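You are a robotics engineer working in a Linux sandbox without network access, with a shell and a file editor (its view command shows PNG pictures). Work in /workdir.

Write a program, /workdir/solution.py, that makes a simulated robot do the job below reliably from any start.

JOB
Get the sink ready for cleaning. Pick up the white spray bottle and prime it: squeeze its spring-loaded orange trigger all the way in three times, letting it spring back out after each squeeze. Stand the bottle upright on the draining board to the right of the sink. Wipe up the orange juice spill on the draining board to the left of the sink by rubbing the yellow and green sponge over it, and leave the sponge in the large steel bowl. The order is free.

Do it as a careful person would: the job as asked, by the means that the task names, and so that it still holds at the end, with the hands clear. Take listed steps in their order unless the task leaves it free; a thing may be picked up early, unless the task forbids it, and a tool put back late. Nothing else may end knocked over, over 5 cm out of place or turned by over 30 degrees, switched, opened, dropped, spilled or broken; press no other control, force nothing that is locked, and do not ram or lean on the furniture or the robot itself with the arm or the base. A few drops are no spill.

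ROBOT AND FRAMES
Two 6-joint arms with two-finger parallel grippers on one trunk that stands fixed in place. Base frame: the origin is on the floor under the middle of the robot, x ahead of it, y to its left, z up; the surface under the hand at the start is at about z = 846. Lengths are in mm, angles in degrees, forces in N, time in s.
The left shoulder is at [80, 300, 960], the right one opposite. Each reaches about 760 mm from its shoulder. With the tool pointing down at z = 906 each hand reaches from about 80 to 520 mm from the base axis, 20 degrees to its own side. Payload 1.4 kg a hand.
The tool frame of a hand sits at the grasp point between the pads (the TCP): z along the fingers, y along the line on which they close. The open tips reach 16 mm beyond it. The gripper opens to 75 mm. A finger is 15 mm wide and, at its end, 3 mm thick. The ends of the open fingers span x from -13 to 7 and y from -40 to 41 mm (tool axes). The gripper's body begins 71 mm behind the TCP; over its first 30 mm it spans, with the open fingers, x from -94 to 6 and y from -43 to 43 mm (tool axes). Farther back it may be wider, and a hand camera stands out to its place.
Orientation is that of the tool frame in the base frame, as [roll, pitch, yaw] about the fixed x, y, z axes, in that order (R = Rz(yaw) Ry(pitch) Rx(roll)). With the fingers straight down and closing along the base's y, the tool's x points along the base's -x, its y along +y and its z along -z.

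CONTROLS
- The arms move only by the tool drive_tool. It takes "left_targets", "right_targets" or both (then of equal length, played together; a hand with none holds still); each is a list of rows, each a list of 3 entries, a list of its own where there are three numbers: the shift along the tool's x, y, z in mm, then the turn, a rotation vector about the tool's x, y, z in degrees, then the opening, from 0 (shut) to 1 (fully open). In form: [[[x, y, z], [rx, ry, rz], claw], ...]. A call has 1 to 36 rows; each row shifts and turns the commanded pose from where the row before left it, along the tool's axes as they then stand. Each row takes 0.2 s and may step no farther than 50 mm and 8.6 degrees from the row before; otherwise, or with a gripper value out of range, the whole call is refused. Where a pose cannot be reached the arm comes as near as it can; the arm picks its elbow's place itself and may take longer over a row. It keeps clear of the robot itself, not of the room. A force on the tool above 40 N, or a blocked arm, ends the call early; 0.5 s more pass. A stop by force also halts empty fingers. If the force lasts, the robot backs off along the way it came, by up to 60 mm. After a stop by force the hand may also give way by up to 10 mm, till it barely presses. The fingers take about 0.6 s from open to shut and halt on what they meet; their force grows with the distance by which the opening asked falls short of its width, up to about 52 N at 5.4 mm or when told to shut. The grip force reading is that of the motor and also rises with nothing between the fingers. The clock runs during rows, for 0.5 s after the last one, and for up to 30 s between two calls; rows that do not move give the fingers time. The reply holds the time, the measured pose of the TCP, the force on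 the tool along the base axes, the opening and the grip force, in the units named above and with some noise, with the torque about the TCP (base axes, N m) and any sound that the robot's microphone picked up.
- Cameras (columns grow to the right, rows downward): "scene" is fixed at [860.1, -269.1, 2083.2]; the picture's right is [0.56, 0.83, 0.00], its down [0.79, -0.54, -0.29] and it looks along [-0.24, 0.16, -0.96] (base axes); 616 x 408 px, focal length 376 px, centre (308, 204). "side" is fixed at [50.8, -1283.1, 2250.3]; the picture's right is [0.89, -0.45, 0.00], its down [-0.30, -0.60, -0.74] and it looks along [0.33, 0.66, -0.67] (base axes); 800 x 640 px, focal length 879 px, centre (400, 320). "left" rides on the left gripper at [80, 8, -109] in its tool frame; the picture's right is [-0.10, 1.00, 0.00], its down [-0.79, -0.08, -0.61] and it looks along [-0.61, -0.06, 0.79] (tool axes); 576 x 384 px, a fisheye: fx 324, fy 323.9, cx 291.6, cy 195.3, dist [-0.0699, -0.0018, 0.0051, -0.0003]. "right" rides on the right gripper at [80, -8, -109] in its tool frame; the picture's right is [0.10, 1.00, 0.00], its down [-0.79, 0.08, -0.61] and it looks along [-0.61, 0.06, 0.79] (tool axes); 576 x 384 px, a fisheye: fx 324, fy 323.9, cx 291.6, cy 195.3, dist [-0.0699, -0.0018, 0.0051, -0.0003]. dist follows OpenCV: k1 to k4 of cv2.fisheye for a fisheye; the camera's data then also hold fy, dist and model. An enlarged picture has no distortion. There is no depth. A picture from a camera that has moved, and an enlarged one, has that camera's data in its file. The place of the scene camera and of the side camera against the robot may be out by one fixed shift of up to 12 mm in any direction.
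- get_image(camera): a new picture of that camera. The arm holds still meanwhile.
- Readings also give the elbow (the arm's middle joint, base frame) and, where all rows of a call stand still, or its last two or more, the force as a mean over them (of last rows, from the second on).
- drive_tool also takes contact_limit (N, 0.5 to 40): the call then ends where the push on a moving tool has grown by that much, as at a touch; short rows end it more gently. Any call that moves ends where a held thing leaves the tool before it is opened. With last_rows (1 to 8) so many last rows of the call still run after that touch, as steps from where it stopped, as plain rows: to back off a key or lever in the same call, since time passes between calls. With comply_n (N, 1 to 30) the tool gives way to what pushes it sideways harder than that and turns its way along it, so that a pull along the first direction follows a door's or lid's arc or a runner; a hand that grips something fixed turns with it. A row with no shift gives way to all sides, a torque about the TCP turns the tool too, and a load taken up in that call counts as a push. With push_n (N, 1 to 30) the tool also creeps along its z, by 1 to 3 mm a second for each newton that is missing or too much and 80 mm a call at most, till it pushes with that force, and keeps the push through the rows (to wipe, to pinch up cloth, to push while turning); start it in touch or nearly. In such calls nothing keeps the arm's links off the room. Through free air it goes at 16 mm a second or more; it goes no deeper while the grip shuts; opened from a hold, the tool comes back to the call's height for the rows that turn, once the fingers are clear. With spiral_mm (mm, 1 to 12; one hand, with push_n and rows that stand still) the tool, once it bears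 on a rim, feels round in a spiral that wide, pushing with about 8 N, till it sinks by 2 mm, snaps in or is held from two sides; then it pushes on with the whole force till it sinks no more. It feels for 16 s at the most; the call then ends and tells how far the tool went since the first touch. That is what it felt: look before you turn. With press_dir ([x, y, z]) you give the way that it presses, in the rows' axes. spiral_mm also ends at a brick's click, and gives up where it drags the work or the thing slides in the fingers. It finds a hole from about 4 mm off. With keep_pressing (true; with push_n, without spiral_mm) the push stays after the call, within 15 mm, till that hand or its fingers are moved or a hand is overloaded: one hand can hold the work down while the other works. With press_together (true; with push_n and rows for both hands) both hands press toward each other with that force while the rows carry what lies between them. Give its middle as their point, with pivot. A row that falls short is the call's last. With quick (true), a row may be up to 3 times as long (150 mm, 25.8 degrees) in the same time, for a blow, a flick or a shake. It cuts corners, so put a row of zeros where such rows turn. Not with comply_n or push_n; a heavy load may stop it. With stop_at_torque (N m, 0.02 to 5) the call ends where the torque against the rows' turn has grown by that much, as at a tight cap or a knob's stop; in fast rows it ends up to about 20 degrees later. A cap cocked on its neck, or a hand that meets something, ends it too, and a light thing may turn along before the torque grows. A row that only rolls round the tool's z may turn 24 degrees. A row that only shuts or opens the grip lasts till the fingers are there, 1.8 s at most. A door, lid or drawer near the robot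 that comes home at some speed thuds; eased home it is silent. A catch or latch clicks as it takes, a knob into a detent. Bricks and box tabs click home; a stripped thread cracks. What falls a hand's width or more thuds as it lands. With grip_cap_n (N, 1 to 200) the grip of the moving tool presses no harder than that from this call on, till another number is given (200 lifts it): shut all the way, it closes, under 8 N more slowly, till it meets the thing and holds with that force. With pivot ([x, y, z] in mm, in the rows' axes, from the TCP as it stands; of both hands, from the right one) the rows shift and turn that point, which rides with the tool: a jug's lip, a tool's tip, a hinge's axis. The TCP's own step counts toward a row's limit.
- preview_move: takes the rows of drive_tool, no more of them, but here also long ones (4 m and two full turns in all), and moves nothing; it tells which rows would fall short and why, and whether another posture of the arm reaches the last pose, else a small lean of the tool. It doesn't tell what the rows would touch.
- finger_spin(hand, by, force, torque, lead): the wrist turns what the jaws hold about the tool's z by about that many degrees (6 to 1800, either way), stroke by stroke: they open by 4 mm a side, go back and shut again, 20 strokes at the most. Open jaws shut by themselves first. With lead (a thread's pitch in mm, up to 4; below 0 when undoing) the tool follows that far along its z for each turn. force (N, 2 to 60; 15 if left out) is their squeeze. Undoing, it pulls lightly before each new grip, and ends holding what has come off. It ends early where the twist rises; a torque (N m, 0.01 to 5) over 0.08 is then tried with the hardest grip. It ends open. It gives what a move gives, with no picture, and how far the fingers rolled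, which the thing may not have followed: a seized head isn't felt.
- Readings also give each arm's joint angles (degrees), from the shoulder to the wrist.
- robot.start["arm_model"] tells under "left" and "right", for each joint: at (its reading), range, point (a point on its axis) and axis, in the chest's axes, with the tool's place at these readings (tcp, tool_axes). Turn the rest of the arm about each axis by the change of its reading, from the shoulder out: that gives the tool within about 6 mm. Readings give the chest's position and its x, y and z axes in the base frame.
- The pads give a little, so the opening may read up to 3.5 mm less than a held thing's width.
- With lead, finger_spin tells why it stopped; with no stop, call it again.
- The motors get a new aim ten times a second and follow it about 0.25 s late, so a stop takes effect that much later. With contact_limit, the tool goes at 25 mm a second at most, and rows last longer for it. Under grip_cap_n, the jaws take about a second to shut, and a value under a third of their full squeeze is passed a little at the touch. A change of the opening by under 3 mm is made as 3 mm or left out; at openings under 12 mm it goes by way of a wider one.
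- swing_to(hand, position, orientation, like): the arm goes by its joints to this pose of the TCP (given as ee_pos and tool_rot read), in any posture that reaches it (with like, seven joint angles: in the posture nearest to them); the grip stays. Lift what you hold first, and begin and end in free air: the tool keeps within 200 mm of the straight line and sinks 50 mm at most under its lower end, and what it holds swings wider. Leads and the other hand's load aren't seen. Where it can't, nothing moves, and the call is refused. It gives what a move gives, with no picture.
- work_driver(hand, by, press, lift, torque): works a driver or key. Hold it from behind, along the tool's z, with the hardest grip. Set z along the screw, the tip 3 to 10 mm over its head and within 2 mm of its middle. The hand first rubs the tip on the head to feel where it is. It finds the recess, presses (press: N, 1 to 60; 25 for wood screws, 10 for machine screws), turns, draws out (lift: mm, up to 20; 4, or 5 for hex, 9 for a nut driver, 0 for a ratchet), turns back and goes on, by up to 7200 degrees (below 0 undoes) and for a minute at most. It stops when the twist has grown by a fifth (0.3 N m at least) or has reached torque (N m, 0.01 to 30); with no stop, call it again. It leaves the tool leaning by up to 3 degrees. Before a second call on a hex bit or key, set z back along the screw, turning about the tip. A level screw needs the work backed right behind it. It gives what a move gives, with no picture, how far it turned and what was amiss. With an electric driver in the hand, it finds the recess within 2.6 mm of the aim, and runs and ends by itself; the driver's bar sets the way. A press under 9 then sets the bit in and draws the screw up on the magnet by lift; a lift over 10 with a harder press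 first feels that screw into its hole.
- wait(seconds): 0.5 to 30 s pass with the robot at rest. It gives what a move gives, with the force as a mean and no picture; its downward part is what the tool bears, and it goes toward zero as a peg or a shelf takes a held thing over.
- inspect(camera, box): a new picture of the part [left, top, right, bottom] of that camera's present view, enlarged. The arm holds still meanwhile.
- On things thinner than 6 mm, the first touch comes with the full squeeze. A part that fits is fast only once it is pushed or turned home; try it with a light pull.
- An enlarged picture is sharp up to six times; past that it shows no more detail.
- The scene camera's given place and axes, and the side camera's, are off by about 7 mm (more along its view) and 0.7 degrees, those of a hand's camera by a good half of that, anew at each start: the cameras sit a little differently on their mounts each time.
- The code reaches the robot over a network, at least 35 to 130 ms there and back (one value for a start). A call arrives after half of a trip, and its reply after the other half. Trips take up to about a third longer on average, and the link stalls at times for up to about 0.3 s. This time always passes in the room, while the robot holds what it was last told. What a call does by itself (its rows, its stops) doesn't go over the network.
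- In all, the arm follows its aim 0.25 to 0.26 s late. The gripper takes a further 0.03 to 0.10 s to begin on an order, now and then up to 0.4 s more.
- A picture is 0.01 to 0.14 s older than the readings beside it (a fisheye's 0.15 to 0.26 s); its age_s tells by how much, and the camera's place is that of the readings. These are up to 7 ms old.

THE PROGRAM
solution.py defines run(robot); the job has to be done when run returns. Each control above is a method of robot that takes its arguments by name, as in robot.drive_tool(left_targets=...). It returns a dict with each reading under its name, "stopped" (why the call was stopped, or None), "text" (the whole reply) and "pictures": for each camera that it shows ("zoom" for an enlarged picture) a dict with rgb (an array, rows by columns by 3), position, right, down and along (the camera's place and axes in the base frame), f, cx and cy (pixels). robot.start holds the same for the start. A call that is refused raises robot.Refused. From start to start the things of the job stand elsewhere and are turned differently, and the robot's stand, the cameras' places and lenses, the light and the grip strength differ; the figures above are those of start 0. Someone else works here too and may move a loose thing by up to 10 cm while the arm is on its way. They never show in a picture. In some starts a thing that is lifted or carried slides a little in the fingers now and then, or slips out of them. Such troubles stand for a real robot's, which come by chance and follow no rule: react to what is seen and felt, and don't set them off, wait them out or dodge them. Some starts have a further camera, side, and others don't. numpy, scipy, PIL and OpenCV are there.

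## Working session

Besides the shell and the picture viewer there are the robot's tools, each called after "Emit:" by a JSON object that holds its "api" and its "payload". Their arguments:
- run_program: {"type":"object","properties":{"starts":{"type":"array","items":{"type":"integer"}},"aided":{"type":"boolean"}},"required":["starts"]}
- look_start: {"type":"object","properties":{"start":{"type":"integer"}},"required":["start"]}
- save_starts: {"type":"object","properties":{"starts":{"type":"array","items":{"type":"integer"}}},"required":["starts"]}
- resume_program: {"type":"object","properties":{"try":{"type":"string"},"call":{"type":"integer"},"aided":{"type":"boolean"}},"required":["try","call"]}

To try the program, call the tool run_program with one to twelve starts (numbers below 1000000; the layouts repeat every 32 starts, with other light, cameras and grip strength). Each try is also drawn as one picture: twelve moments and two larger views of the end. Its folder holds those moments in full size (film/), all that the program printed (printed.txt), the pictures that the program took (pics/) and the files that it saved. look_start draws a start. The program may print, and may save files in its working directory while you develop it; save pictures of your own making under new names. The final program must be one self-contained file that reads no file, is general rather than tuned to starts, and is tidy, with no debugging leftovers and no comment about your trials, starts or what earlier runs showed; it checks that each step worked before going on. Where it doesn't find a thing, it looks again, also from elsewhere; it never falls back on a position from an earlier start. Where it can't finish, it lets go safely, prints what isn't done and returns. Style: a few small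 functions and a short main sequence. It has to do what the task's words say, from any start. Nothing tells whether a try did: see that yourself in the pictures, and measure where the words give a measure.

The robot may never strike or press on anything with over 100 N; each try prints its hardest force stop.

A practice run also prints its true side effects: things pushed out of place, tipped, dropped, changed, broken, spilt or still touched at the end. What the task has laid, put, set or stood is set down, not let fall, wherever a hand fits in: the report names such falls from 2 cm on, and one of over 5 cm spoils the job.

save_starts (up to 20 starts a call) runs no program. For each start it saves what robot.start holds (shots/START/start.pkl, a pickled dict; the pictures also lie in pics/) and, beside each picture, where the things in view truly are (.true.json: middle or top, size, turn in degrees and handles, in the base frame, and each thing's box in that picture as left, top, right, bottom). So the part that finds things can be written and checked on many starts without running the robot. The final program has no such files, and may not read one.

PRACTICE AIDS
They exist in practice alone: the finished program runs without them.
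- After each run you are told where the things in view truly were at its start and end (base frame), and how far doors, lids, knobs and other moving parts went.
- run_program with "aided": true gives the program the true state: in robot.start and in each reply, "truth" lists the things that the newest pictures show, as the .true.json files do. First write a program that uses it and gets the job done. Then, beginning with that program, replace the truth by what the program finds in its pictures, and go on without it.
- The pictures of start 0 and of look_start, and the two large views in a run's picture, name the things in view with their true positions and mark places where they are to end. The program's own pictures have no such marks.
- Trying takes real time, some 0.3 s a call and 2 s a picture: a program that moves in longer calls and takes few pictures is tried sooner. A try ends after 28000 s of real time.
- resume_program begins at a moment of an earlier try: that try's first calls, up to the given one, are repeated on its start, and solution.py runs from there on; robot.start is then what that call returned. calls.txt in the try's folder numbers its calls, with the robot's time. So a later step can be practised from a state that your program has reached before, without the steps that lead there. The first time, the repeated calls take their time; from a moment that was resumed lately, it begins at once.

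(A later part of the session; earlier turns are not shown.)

View /workdir/dev/m.png

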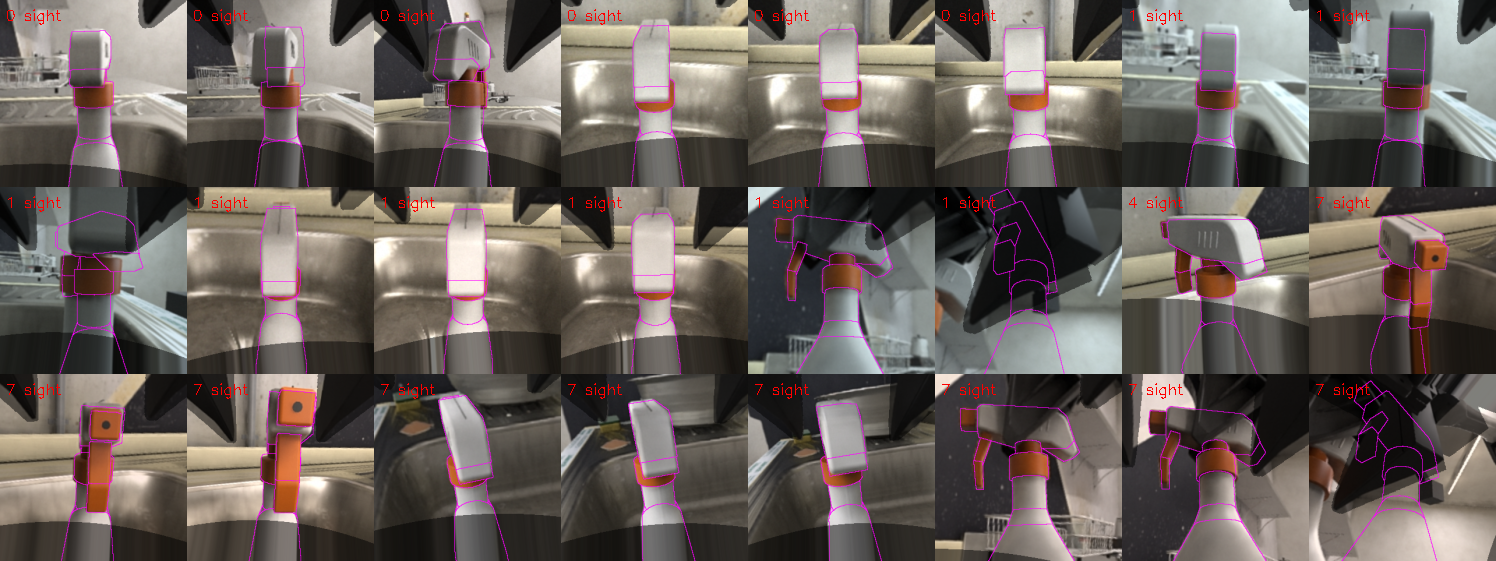

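```bash
cd /workdir && ls -la . src dev && wc -l src/*.py && cat src/a_head.py src/b_cam.py src/c_fit.py
```

```text
.:
total 76
drwxr-xr-x  9 agent agent  4096 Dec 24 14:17 .
drwxr-xr-x 22 root  root   4096 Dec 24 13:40 ..
drwxr-xr-x  2 agent agent  4096 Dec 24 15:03 __pycache__
drwxr-xr-x  2 agent agent  4096 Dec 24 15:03 dev
drwxr-xr-x  2 agent agent  4096 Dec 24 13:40 pics
drwxr-xr-x 23 agent agent  4096 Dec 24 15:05 runs
drwxr-xr-x 53 agent agent  4096 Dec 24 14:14 shots
-rw-r--r--  1 agent agent 40300 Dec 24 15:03 solution.py
drwxr-xr-x  2 agent agent  4096 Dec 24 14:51 src
drwxr-xr-x  3 agent agent  4096 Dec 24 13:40 start0

dev:
total 7168
drwxr-xr-x 2 agent agent    4096 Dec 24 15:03 .
drwxr-xr-x 9 agent agent    4096 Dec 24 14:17 ..
-rw-r--r-- 1 agent agent      95 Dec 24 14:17 build.sh
-rw-r--r-- 1 agent agent    1814 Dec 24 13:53 cam.py
-rw-r--r-- 1 agent agent     262 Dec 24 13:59 data.py
-rw-r--r-- 1 agent agent    3911 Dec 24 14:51 dbg.py
-rw-r--r-- 1 agent agent    1008 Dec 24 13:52 e1.py
-rw-r--r-- 1 agent agent     930 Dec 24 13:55 e2.py
-rw-r--r-- 1 agent agent    3022 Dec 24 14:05 e3.py
-rw-r--r-- 1 agent agent     955 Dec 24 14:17 e4.py
-rw-r--r-- 1 agent agent     828 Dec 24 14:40 e5.py
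-rw-r--r-- 1 agent agent     541 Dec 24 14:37 e6.py
-rw-r--r-- 1 agent agent     697 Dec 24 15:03 e7.py
-rw-r--r-- 1 agent agent     208 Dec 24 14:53 e8.py
-rw-r--r-- 1 agent agent    1313 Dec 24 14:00 ik2.py
-rw-r--r-- 1 agent agent     986 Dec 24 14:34 ims.py
-rw-r--r-- 1 agent agent    1817 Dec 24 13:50 kin.py
-rw-r--r-- 1 agent agent    2068 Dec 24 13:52 lib0.py
-rw-r--r-- 1 agent agent     483 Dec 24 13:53 logm.py
-rw-r--r-- 1 agent agent 1295670 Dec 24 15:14 m.png
-rw-r--r-- 1 agent agent 1944976 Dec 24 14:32 m1.png
-rw-r--r-- 1 agent agent 3986302 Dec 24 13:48 m2.png
-rw-r--r-- 1 agent agent     661 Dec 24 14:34 mont.py
-rw-r--r-- 1 agent agent    3174 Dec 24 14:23 refine.py
-rw-r--r-- 1 agent agent     447 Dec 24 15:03 s.sh
-rw-r--r-- 1 agent agent     934 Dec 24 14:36 stiff.py
-rw-r--r-- 1 agent agent    1223 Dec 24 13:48 summ.py
-rw-r--r-- 1 agent agent    1884 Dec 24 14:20 t.py
-rw-r--r-- 1 agent agent    1108 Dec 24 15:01 tb.py

src:
total 52
drwxr-xr-x 2 agent agent 4096 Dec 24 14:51 .
drwxr-xr-x 9 agent agent 4096 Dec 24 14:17 ..
-rw-r--r-- 1 agent agent 3545 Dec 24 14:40 a_head.py
-rw-r--r-- 1 agent agent 3599 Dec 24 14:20 b_cam.py
-rw-r--r-- 1 agent agent 4904 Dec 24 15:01 c_fit.py
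-rw-r--r-- 1 agent agent 7860 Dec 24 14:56 d_hand.py
-rw-r--r-- 1 agent agent 3809 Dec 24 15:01 e_find.py
-rw-r--r-- 1 agent agent 6483 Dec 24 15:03 f_bottle.py
-rw-r--r-- 1 agent agent 5492 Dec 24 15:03 g_sponge.py
   94 src/a_head.py
   81 src/b_cam.py
  107 src/c_fit.py
  164 src/d_hand.py
   73 src/e_find.py
  163 src/f_bottle.py
  134 src/g_sponge.py
  816 total
"""Prime the spray bottle, stand it on the right draining board, wipe up the spill, sponge into the bowl.

Lengths are in mm and angles in degrees. The arms' readings are a few degrees off, so every
grasp is steered by what the hand's own camera sees of the thing.
"""
import itertools
from types import SimpleNamespace

import cv2
import numpy as np
from scipy import ndimage
from scipy.optimize import minimize
from scipy.spatial.transform import Rotation

UP = np.array([0.0, 0.0, 1.0])


class Trouble(Exception):
    """A step cannot be done."""


# ---------------------------------------------------------------- geometry

def turn(yaw, pitch=0.0, roll=0.0):
    return Rotation.from_euler("ZYX", [yaw, pitch, roll], degrees=True).as_matrix()


def aim(yaw, pitch, roll=0.0):
    """Tool axes with the fingers pointing toward yaw and down by pitch."""
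    return turn(yaw, pitch, roll) @ turn(0, 90)


def toward(yaw):
    return turn(yaw)[:, 0]


def bearing(v):
    return np.degrees(np.arctan2(v[1], v[0]))


def wrap(angle):
    return (angle + 180) % 360 - 180


def unit(v):
    return v / np.linalg.norm(v, axis=-1, keepdims=True)


def prism(outline, half):
    return np.array([[x, side * half, z] for x, z in outline for side in (-1, 1)], float)


def drum(*rings, count=20):
    t = np.linspace(0, 2 * np.pi, count, endpoint=False)
    return np.vstack([np.c_[a * np.cos(t), b * np.sin(t), z + 0 * t] for z, a, b in rings])


# ---------------------------------------------------------------- shapes of the things

# The bottle as convex parts: origin in the collar, x toward the nozzle.
BOTTLE = [
    ("white", drum((-100, 48, 26), (-48.5, 18.5, 18.5))),
    ("white", drum((-48.5, 18.5, 18.5), (-36, 14, 14))),
    ("white", drum((-36, 14, 14), (-9.5, 14, 14))),
    ("orange", drum((-9.5, 16.4, 16.4), (9.5, 16.4, 16.4))),
    ("orange", drum((9.5, 11, 11), (21, 11, 11))),
    ("white", prism([(-38, 21), (-32.5, 42.5), (-25, 49.5), (40, 51.5), (43, 49), (43, 31), (9, 21)], 12.3)),
    ("white", prism([(-42, 11), (-34, 8.5), (-14.5, 21), (-38, 21)], 11.6)),
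    ("orange", prism([(43, 35), (43, 49), (57.5, 49), (57.5, 35)], 7.6)),
    ("orange", prism([(31.5, 28), (39, 30), (46, 4.5), (39.5, 3.5)], 6.6)),
    ("orange", prism([(39.5, 3.5), (46, 4.5), (44, -17.5), (38.5, -17.5)], 6.6)),
]
COLLAR = 220.0  # the collar's height over the bottle's foot
BOTTLE_WEIGHT = 7.5  # N

# The sponge lying flat, foam up or scouring pad up: origin in its middle, x along its length.
SPONGES = [[(colour, prism([(-45, low), (45, low), (45, high), (-45, high)], 30))
            for colour, low, high in (("yellow", -13 * up, 6 * up), ("green", 6 * up, 13 * up))] for up in (1, -1)]

# The bowl's wall as radius and height under its rim.
BOWL = np.array([(0, -141), (83, -141), (122, -116), (146, -86), (161, -52), (172, -10), (203, 0)], float)

# The face of a finger that grips, as x and z of the tool.
FINGER = np.array([(7, 12), (2, 16), (-5, 15), (-37, -28), (-94, -60), (7, -60)], float)

# Balls that cover the hand: x, y, z of the tool and radius.
HAND = np.array([(87, 0, -120, 24), (50, 0, -122, 10), (15, 0, -122, 10), (-44, 0, -120, 32), (-44, 0, -170, 36),
                 (-85, 0, -170, 34), (-44, 0, -235, 36)]
                + [(x, side * y, z, r) for side in (-1, 1)
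                   for x, y, z, r in ((-14, 44, -72, 23), (-45, 44, -72, 23), (-76, 44, -72, 23), (-25, 46, -38, 14))], float)

# The sink, from the middle of its basin at the height of the draining boards.
BASIN_DEPTH = 151.0
LEFT_WALL = 605.0


# ---------------------------------------------------------------- pictures

def picture(robot, camera):
    pic = dict(robot.get_image(camera=camera)["pictures"][camera])
    pic["seen"] = np.pad(np.ones(np.subtract(pic["rgb"].shape[:2], 2), np.float32), 1)
    return pic


def project(pic, points):
    d = points - pic["position"]
    x, y, z = d @ pic["right"], d @ pic["down"], d @ pic["along"]
    if pic.get("model") == "fisheye":
        r = np.hypot(x, y) + 1e-9
        t = np.arctan2(r, z)
        scale = t * np.polyval([*pic["dist"][::-1], 1], t * t) / r
    else:
        scale = 1 / np.maximum(z, 1.0)
    return np.stack([pic["cx"] + pic["f"] * x * scale, pic["cy"] + pic.get("fy", pic["f"]) * y * scale], -1)


def sample(pic, points, image=None):
    """What the picture shows at a grid of points in the room."""
    uv = project(pic, points).astype(np.float32)
    return cv2.remap(pic["rgb"] if image is None else image, uv[..., 0], uv[..., 1], cv2.INTER_LINEAR,
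                     borderMode=cv2.BORDER_REPLICATE)


def close_up(pic, point, half=100, scale=1.5):
    """An upright, undistorted cut-out round a point, with scale pixels to the mm there."""
    along = unit(point - pic["position"])
    right = unit(np.cross(along, UP))
    down = np.cross(along, right)
    steps = np.arange(-half * scale, half * scale + 1) / scale
    grid = point + steps[None, :, None] * right + steps[:, None, None] * down
    return dict(rgb=sample(pic, grid), seen=sample(pic, grid, pic["seen"]), position=pic["position"],
                right=right, down=down, along=along, cx=half * scale, cy=half * scale,
                f=scale * np.linalg.norm(point - pic["position"]), scale=scale)


def top_view(pic, middle, half, step):
    """The picture laid on the level plane through a point; its grid holds each pixel's place."""
    grid = middle + lattice((*half, 0), step).reshape(2 * half[0] // step + 1, -1, 3)
    return dict(rgb=sample(pic, grid), seen=sample(pic, grid, pic["seen"]), grid=grid)


def ramp(value, low, high):
    return np.clip((value - low) / (high - low), 0, 1)


def hsv(rgb):
    smooth = cv2.GaussianBlur(rgb.astype(np.float32), (0, 0), 0.7) + 2
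    hue, sat, val = cv2.split(cv2.cvtColor(smooth / 257, cv2.COLOR_RGB2HSV))
    return wrap(hue), sat, val


def bottle_colours(view):
    """For each colour of the bottle, how much a pixel speaks for it (+) or against it (-)."""
    hue, sat, val = hsv(view["rgb"])
    orange = ramp(sat, 0.38, 0.66) * ramp(abs(hue - 18), 21, 15) * ramp(val, 0.05, 0.09)
    white = ramp(sat, 0.3, 0.15) * ramp(val, 0.3, 0.6)
    return {"orange": (2 * orange - 1) * view["seen"], "white": 0.15 * (white - 0.8) * view["seen"]}


def sponge_colours(view):
    hue, sat, val = hsv(view["rgb"])
    green = ramp(sat, 0.15, 0.3) * ramp(abs(hue - 125), 55, 40) * ramp(val, 0.08, 0.13)
    yellow = ramp(sat, 0.28, 0.42) * ramp(abs(hue - 54), 18, 12) * ramp(val, 0.2, 0.35)
    return {"green": (2 * green - 1) * view["seen"], "yellow": 0.6 * (2 * yellow - 1) * view["seen"]}


def draw(view, parts, position, axes):
    """A picture of a shape: each pixel holds 1 + the number of the part that it shows."""
    eye = (view["position"] - position) @ axes
    canvas = np.zeros(view["rgb"].shape[:2], np.uint8)
    gaps = [np.linalg.norm(np.clip(eye, corners.min(0), corners.max(0)) - eye) for _, corners in parts]
    for k in np.argsort(gaps)[::-1]:
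        outline = project(view, position + parts[k][1] @ axes.T)
        cv2.fillConvexPoly(canvas, cv2.convexHull(np.int32(outline * 16)), int(k) + 1, shift=4)
    return canvas


def numbers(parts, name):
    return [k + 1 for k, (colour, _) in enumerate(parts) if colour == name]


def contours(view):
    """How much each pixel speaks for an outline running through it."""
    light = np.log(cv2.GaussianBlur(view["rgb"].astype(np.float32), (0, 0), 0.5 * view["scale"] + 0.3) + 10)
    slope = np.sqrt((np.square(np.gradient(light, axis=(0, 1))).sum(0)).max(2)) * view["scale"]
    strength = slope / (slope + 0.08)
    return (strength - cv2.GaussianBlur(strength, (0, 0), 3 * view["scale"])) * cv2.erode(view["seen"], np.ones((5, 5)))


def agreement(view, parts, colours, outlines, position, axes):
    """The area (mm2) on which a shape and the picture agree, less that on which they differ."""
    canvas = draw(view, parts, position, axes)
    rim = cv2.morphologyEx(np.minimum(canvas, 1), cv2.MORPH_GRADIENT, cv2.getStructuringElement(cv2.MORPH_CROSS, (3, 3)))
    total = 2.0 * view["scale"] * cv2.sumElems(cv2.copyTo(outlines, rim))[0]
    for name, votes in colours.items():
        table = np.zeros(256, np.uint8)
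        table[numbers(parts, name)] = 1
        total += cv2.sumElems(cv2.copyTo(votes, cv2.LUT(canvas, table)))[0]
    return total / view["scale"] ** 2


def descend(cost, size, steps, tries):
    best = np.zeros(size)
    for step in steps:
        simplex = np.vstack([best, best + step * np.eye(size)])
        found = minimize(cost, best, method="Nelder-Mead",
                         options=dict(initial_simplex=simplex, maxfev=tries, xatol=0.1, fatol=1e9))
        best = found.x
    return best


def fit_shape(view, parts, colours, position, axes, steps=(8, 3, 1.5), tries=250):
    """Shift, turn and lean a shape till it matches the picture."""
    shifts = np.array([view["right"], view["down"], 3 * view["along"]])
    level, outlines = np.cross(UP, view["right"]), contours(view)

    def pose(v):
        return position + v[:3] @ shifts, Rotation.from_rotvec(v[4] * level, degrees=True).as_matrix() @ axes @ turn(2 * v[3])

    def cost(v):
        return 0.3 * v[4] ** 2 - agreement(view, parts, colours, outlines, *pose(v))

    best = descend(cost, 5, steps, tries)
    return -cost(best), *pose(best)


def slide(view, parts, colours, position, axes):
    """The shape shifted across the picture to where it matches best, with that match."""
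    canvas = draw(view, parts, position, axes)
    votes = sum(cv2.filter2D(colours[name], -1, np.float32(np.isin(canvas, numbers(parts, name))),
                             borderType=cv2.BORDER_CONSTANT) for name in colours)
    _, best, _, (column, row) = cv2.minMaxLoc(votes)
    shift = (column - view["cx"]) * view["right"] + (row - view["cy"]) * view["down"]
    return best / view["scale"] ** 2, position + shift / view["scale"]


def search_shape(pic, shapes, colours_of, near, yaws):
    """The best pose near a point for any of the shapes and yaws: (match, position, axes, shape)."""
    view = close_up(pic, near, 120, 0.8)
    colours = colours_of(view)
    rough = [(*slide(view, parts, colours, near + depth * view["along"], turn(yaw)), turn(yaw), parts)
             for parts in shapes for yaw in yaws for depth in (-25, 25)]
    rough.sort(key=lambda found: -found[0])
    fine = [(*fit_shape(view, parts, colours, position, axes, (6,), 150), parts) for _, position, axes, parts in rough[:6]]
    _, position, axes, parts = max(fine, key=lambda found: found[0])
    view = close_up(pic, position, 80, 2.5)
    return *fit_shape(view, parts, colours_of(view), position, axes, (3, 1.5)), parts


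def edge(start, end, across, count):
    """Pairs of points along a line, one on its brighter side and one on its darker side."""
    line = np.linspace(start, end, count)
    return np.stack([line + across, line - across], 1)


def lattice(half, step):
    return np.array(list(itertools.product(*[np.arange(-h, h + s / 2, s) for h, s in np.broadcast(half, step)])))


def brightness(pic):
    light = np.log(cv2.GaussianBlur(pic["rgb"].mean(2).astype(np.float32), (0, 0), 0.7) + 10)
    return np.where(pic["seen"] < 0.5, np.float32("nan"), light)


def straddle(pic, light, pairs, shifts, signed=True):
    """For each shift, how well pairs of points straddle edges in the picture (0 to 1).

    A shift is x, y, z and, if there are five numbers, a slope along x and along y.
    """
    scores = []
    for some in np.array_split(shifts, len(shifts) // 2000 + 1):
        moved = pairs + some[:, None, None, :3]
        if some.shape[1] == 5:
            moved[..., 2] += (some[:, 3:] @ pairs[:, 0, :2].T)[..., None]
        step = np.nan_to_num(sample(pic, moved[:, :, 0], light) - sample(pic, moved[:, :, 1], light))
        scores.extend(np.tanh(3 * (step if signed else abs(step))).mean(1))
    return np.array(scores)


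def match_edges(pic, pairs, shifts):
    scores = straddle(pic, brightness(pic), pairs, shifts)
    return shifts[np.argmax(scores)], scores.max()
```

```bash
cd /workdir && cat src/d_hand.py src/e_find.py
```

```text
# ---------------------------------------------------------------- the arms

def posture(side, pose):
    """The arm at a pose: how far it is from its limits (mm of reach or degrees), and its soft joints.

    The joints are listed from the hand inward, each as a point, an axis and a stiffness (N m / rad).
    """
    position, axes = pose
    base, wrist = np.array([60, 300 if side == "left" else -300, 960]), position - axes @ [43.6, 0, 166.5]
    plane = turn(bearing(wrist - base))
    x, y, z = (plane.T @ axes).T
    link = np.arctan2(-z[2], z[0])
    across = -np.array([np.sin(link), 0, np.cos(link)])
    shoulder, carpus = base + 20 * plane[:, 0], wrist - 74 * plane @ [np.cos(link), 0, -np.sin(link)]
    out, _, up = (carpus - shoulder) @ plane
    upper, fore, span = 264.0, 252.3, np.hypot(out, up)
    rise = np.arctan2(up, out) + np.arccos(np.clip((upper**2 + span**2 - fore**2) / (2 * upper * span), -1, 1))
    bend = np.pi - np.arccos(np.clip((upper**2 + fore**2 - span**2) / (2 * upper * fore), -1, 1))
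    elbow = shoulder + upper * plane @ [np.cos(rise), 0, np.sin(rise)]
    pitch, yaw, roll, bend = np.degrees([link + rise - bend, np.arcsin(z[1]), np.arctan2(across @ y, across @ x), bend])
    slack = min(upper + fore - span, 88 - abs(pitch - 13.8), 75 - abs(yaw), 118 - abs(roll), 150 - bend)
    return slack, [(wrist, axes[:, 2], 10), (wrist, plane @ across, 10), (carpus, plane[:, 1], 10),
                   (elbow, plane[:, 1], 80), (shoulder, plane[:, 1], 80)]


def braced(side, pose, force):
    """The pose to command for the hand to stay at a pose while it exerts a force."""
    position, axes = pose
    for point, axis, stiffness in posture(side, pose)[1]:
        bend = Rotation.from_rotvec(axis * (axis @ np.cross(pose[0] - point, force)) / (1000 * stiffness)).as_matrix()
        position, axes = point + bend @ (position - point), bend @ axes
    return position, axes


def between(start, end, share):
    swing = Rotation.from_matrix(start[1].T @ end[1]).as_rotvec()
    return start[0] + share * (end[0] - start[0]), start[1] @ Rotation.from_rotvec(share * swing).as_matrix()


def legs(start, end, length, angle):
    """Poses along the straight way to a pose, no farther apart than a length and an angle."""
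    swing = np.degrees(Rotation.from_matrix(start[1].T @ end[1]).magnitude())
    count = int(max(np.linalg.norm(end[0] - start[0]) / length, swing / angle)) + 1
    return [between(start, end, (k + 1) / count) for k in range(count)]


def backed(pose, back=0.0, up=0.0):
    return pose[0] - back * pose[1][:, 2] + up * UP, pose[1]


class Hand:
    """An arm with its gripper. A pose is a position and the tool's axes.

    The joints are soft: the command is braced for the force that the hand is to exert,
    and trimmed by what the hand was last seen to fall short.
    """

    def __init__(self, robot, side):
        self.robot, self.side, self.claw = robot, side, 1.0
        self.lens_error, self.held = np.zeros(3), []
        self.read(robot.start)
        self.command = self.goal = self.pose
        self.relax()

    def relax(self):
        self.force, self.trim = np.zeros(3), (np.zeros(3), np.eye(3))

    def read(self, reply):
        self.position = np.array(reply[self.side + "_ee_pos"], float)
        self.axes = turn(*reply[self.side + "_tool_rot"][::-1])
        self.pose = self.position, self.axes
        self.width, self.squeeze = reply[self.side + "_gripper_width"], reply[self.side + "_gripper_force"]
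        self.reply = reply

    def drive(self, rows, **options):
        for first in range(0, len(rows), 36):
            self.read(self.robot.drive_tool(**{self.side + "_targets": rows[first:first + 36]}, **options))
            if self.reply["stopped"]:
                self.command = self.goal = self.pose
                raise Trouble(f"the {self.side} hand was {self.reply['stopped']}")
            if "out of reach" in self.reply["text"]:
                self.command, self.goal = braced(self.side, self.pose, self.force), self.pose
                return

    def pause(self, rows=1, **options):
        self.drive([[[0, 0, 0], [0, 0, 0], self.claw]] * rows, **options)

    def rows_to(self, pose, step):
        """The rows for a straight line to a pose, with step mm to a row."""
        rows = []
        for self.goal in legs(self.goal, pose, step, step / 5):
            position, axes = braced(self.side, self.goal, self.force)
            for ahead in legs(self.command, (position + self.trim[0], self.trim[1] @ axes), min(2 * step, 48), 8):
                shift = (ahead[0] - self.command[0]) @ self.command[1]
                swing = Rotation.from_matrix(self.command[1].T @ ahead[1]).as_rotvec(degrees=True)
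                rows.append([shift.tolist(), swing.tolist(), self.claw])
                self.command = ahead
        return rows

    def go(self, *poses, step=35.0):
        self.drive([row for pose in poses for row in self.rows_to(pose, step)])

    def steer(self, pose, within=2.0, tries=3, step=20.0):
        """Go to a pose and work off what the joints' friction leaves."""
        for _ in range(tries):
            self.go(pose, step=step)
            miss = pose[0] - self.position
            if np.linalg.norm(miss) < within:
                break
            self.trim = np.clip(self.trim[0] + 0.8 * miss, -20, 20), between(self.pose, pose, 0.8)[1] @ self.axes.T @ self.trim[1]

    def grip(self, claw, force=200):
        self.claw = claw
        self.pause(2, grip_cap_n=force)
        return self.width

    def look(self):
        """A picture from the hand's camera, with the hand itself marked as hiding the view."""
        self.pause()
        pic = picture(self.robot, self.side)
        pic["position"] = pic["position"] + self.axes @ self.lens_error
        hull = [prism([(7, -68), (7, -90), (-94, -90), (-94, -68)], 60), *self.held]
        for side in (-1, 1):
            inner = np.insert(FINGER, 1, side * (self.width / 2 - 1), axis=1)
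            hull.append(np.vstack([inner, inner + np.outer(10 - 0.33 * FINGER[:, 1], [0, side, 0])]))
        for part in hull:
            dense = np.linspace(part[:, None], part[None], 6).reshape(-1, 3)
            cv2.fillConvexPoly(pic["seen"], cv2.convexHull(np.int32(project(pic, self.position + dense @ self.axes.T))), 0)
        return pic

    def calibrate(self):
        """Find from the open fingertips how the camera sits on its mount."""
        self.pause()
        pic = picture(self.robot, self.side)
        pairs = np.vstack([line for s in (-1, 1) for line in (
            edge([-8, 37.5 * s, 12], [-33, 37.5 * s, -23], [0, -s, 0], 15),
            edge([4, 40.5 * s, 6], [4, 50.5 * s, -23], [0, s, 0], 15),
            edge([-3, 38 * s, 14], [-1, 40 * s, 12], [1, 0, 1.5], 5))])
        shifts = lattice((8, 8), 0.4) @ np.array([[0, 1, 0], [0.83, 0, 0.56]]) @ self.axes.T
        shift, score = match_edges(pic, self.position + pairs @ self.axes.T, shifts)
        if score > 0.35:
            self.lens_error = -shift @ self.axes


def clearance(site, pose):
    """The least gap between the hand and the bowl, the wall or the top of the sink."""
    balls = pose[0] + HAND[:, :3] @ pose[1].T
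    off = balls - site.bowl
    wall = np.linspace(BOWL[:-1], BOWL[1:], 8).reshape(-1, 2)
    to_bowl = np.hypot(np.hypot(off[:, :1], off[:, 1:2]) - wall[:, 0], off[:, 2:] - wall[:, 1]).min(1)
    return min(np.min([to_bowl, site.sink[1] + LEFT_WALL - balls[:, 1], balls[:, 2] - site.sink[2]], 0) - HAND[:, 3])


def leeway(site, hand, *poses):
    return min(min(posture(hand.side, pose)[0], clearance(site, pose)) for pose in poses)


def park(hand):
    hand.relax()
    hand.go((np.array([280, 300 if hand.side == "left" else -300, 1040]), aim(0, 60)))
    if np.linalg.norm(hand.command[0] - hand.position) > 8:
        hand.command = hand.pose


# ---------------------------------------------------------------- finding things

def sink_edges(width):
    """Edges of the sink's bright frame: origin on the top, over the middle of the basin."""
    return np.vstack([
        edge([-257, -520, 8], [-257, 540, 8], [-width, 0, 0], 40), edge([-305, -520, 8], [-305, 580, 8], [width, 0, 0], 40),
        edge([-250, 555, 8], [-80, 555, 8], [0, width, 0], 15), edge([-290, 600, 8], [-80, 600, 8], [0, -width, 0], 15),
        edge([-250, -530, 12], [290, -530, 12], [0, -width, 0], 30), edge([-280, -571, 12], [290, -571, 12], [0, width, 0], 30),
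        edge([303, -520, 20], [303, 200, 20], [width, 0, 0], 30)])


def find_sink(pic):
    rough, _ = match_edges(pic, sink_edges(12), [630, 20, 848] + lattice((120, 180, 36), 12))
    return match_edges(pic, sink_edges(6), rough + lattice((20, 20, 20), 4))


def peaks(top, votes, blur, count):
    """The places where the votes in a top view lie thickest."""
    heap = ndimage.gaussian_filter(np.maximum(votes, 0), blur, mode="constant")
    summit = (heap == ndimage.maximum_filter(heap, 4 * blur)) & (heap > 0.005)
    return top["grid"][summit][np.argsort(-heap[summit])[:count]]


def find_bottle(pic, middle, half=(250, 260)):
    """The upright bottle in a level patch at the height of its collar: its match and its pose."""
    top = top_view(pic, middle, half, 2)
    found = [search_shape(pic, [BOTTLE], bottle_colours, near, range(0, 360, 15))
             for near in peaks(top, bottle_colours(top)["orange"] * top["seen"], 8, 3)]
    found = [(score, (position, axes)) for score, position, axes, _ in found if abs(position[2] - middle[2]) < 50]
    return max(found, key=lambda one: one[0], default=(0, None))


def find_sponge(pic, middle, half=(150, 220)):
    """The sponge lying in a level patch: its match and its pose."""
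    top = top_view(pic, middle, half, 2)
    found = [search_shape(pic, SPONGES, sponge_colours, near - 13 * UP, range(0, 180, 15))
             for near in peaks(top, np.maximum(*sponge_colours(top).values()), 12, 2)]
    found = [(score, (position, axes)) for score, position, axes, _ in found if abs(position[2] - middle[2]) < 55]
    return max(found, key=lambda one: one[0], default=(0, None))


def find_juice(pic, sink):
    """The points of the left draining board that show orange juice."""
    top = top_view(pic, sink + [-130, 380, 0], (124, 170), 2)
    seen = top["seen"] > 0.99
    steel = np.median(top["rgb"][seen], axis=0)
    hue, sat, val = hsv(np.clip(top["rgb"] * steel.mean() / steel, 0, 255))
    juice = ndimage.binary_opening(seen & (abs(hue - 25) < 13) & (sat > 0.2) & (val > 0.12), np.ones((2, 2)))
    dbg_juice(pic, top, juice)
    return top["grid"][juice]


def find_bowl(pic, near):
    """The middle of the bowl's rim, and how well the two edges of its flange match."""
    def circles(width, count):
        rings = np.vstack([drum((height, radius, radius), count=count) for radius, height in BOWL[-2:]])
        across = unit(np.cross(np.cross(UP, rings), near + rings - pic["position"]))
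        return np.stack([rings + width * across, rings - width * across], 1)

    def refine(start):
        steps = np.array([1, 1, 0.5, 0.003, 0.003])
        for width in (3.5, 2):
            pairs = circles(width, 80)
            start = start + steps * descend(lambda v: -straddle(pic, light, pairs, (start + steps * v)[None], False)[0], 5, (2 * width,), 150)
        return straddle(pic, light, pairs, start[None], False)[0], start

    light = brightness(pic)
    shifts = np.r_[near, 0, 0] + lattice((108, 108, 40, 0.06, 0.06), (12, 12, 8, 0.06, 0.06))
    best = np.argsort(-straddle(pic, light, circles(6, 36), shifts, False))
    score, found = max(map(refine, shifts[best[:40]]), key=lambda one: one[0])
    return found, score
```

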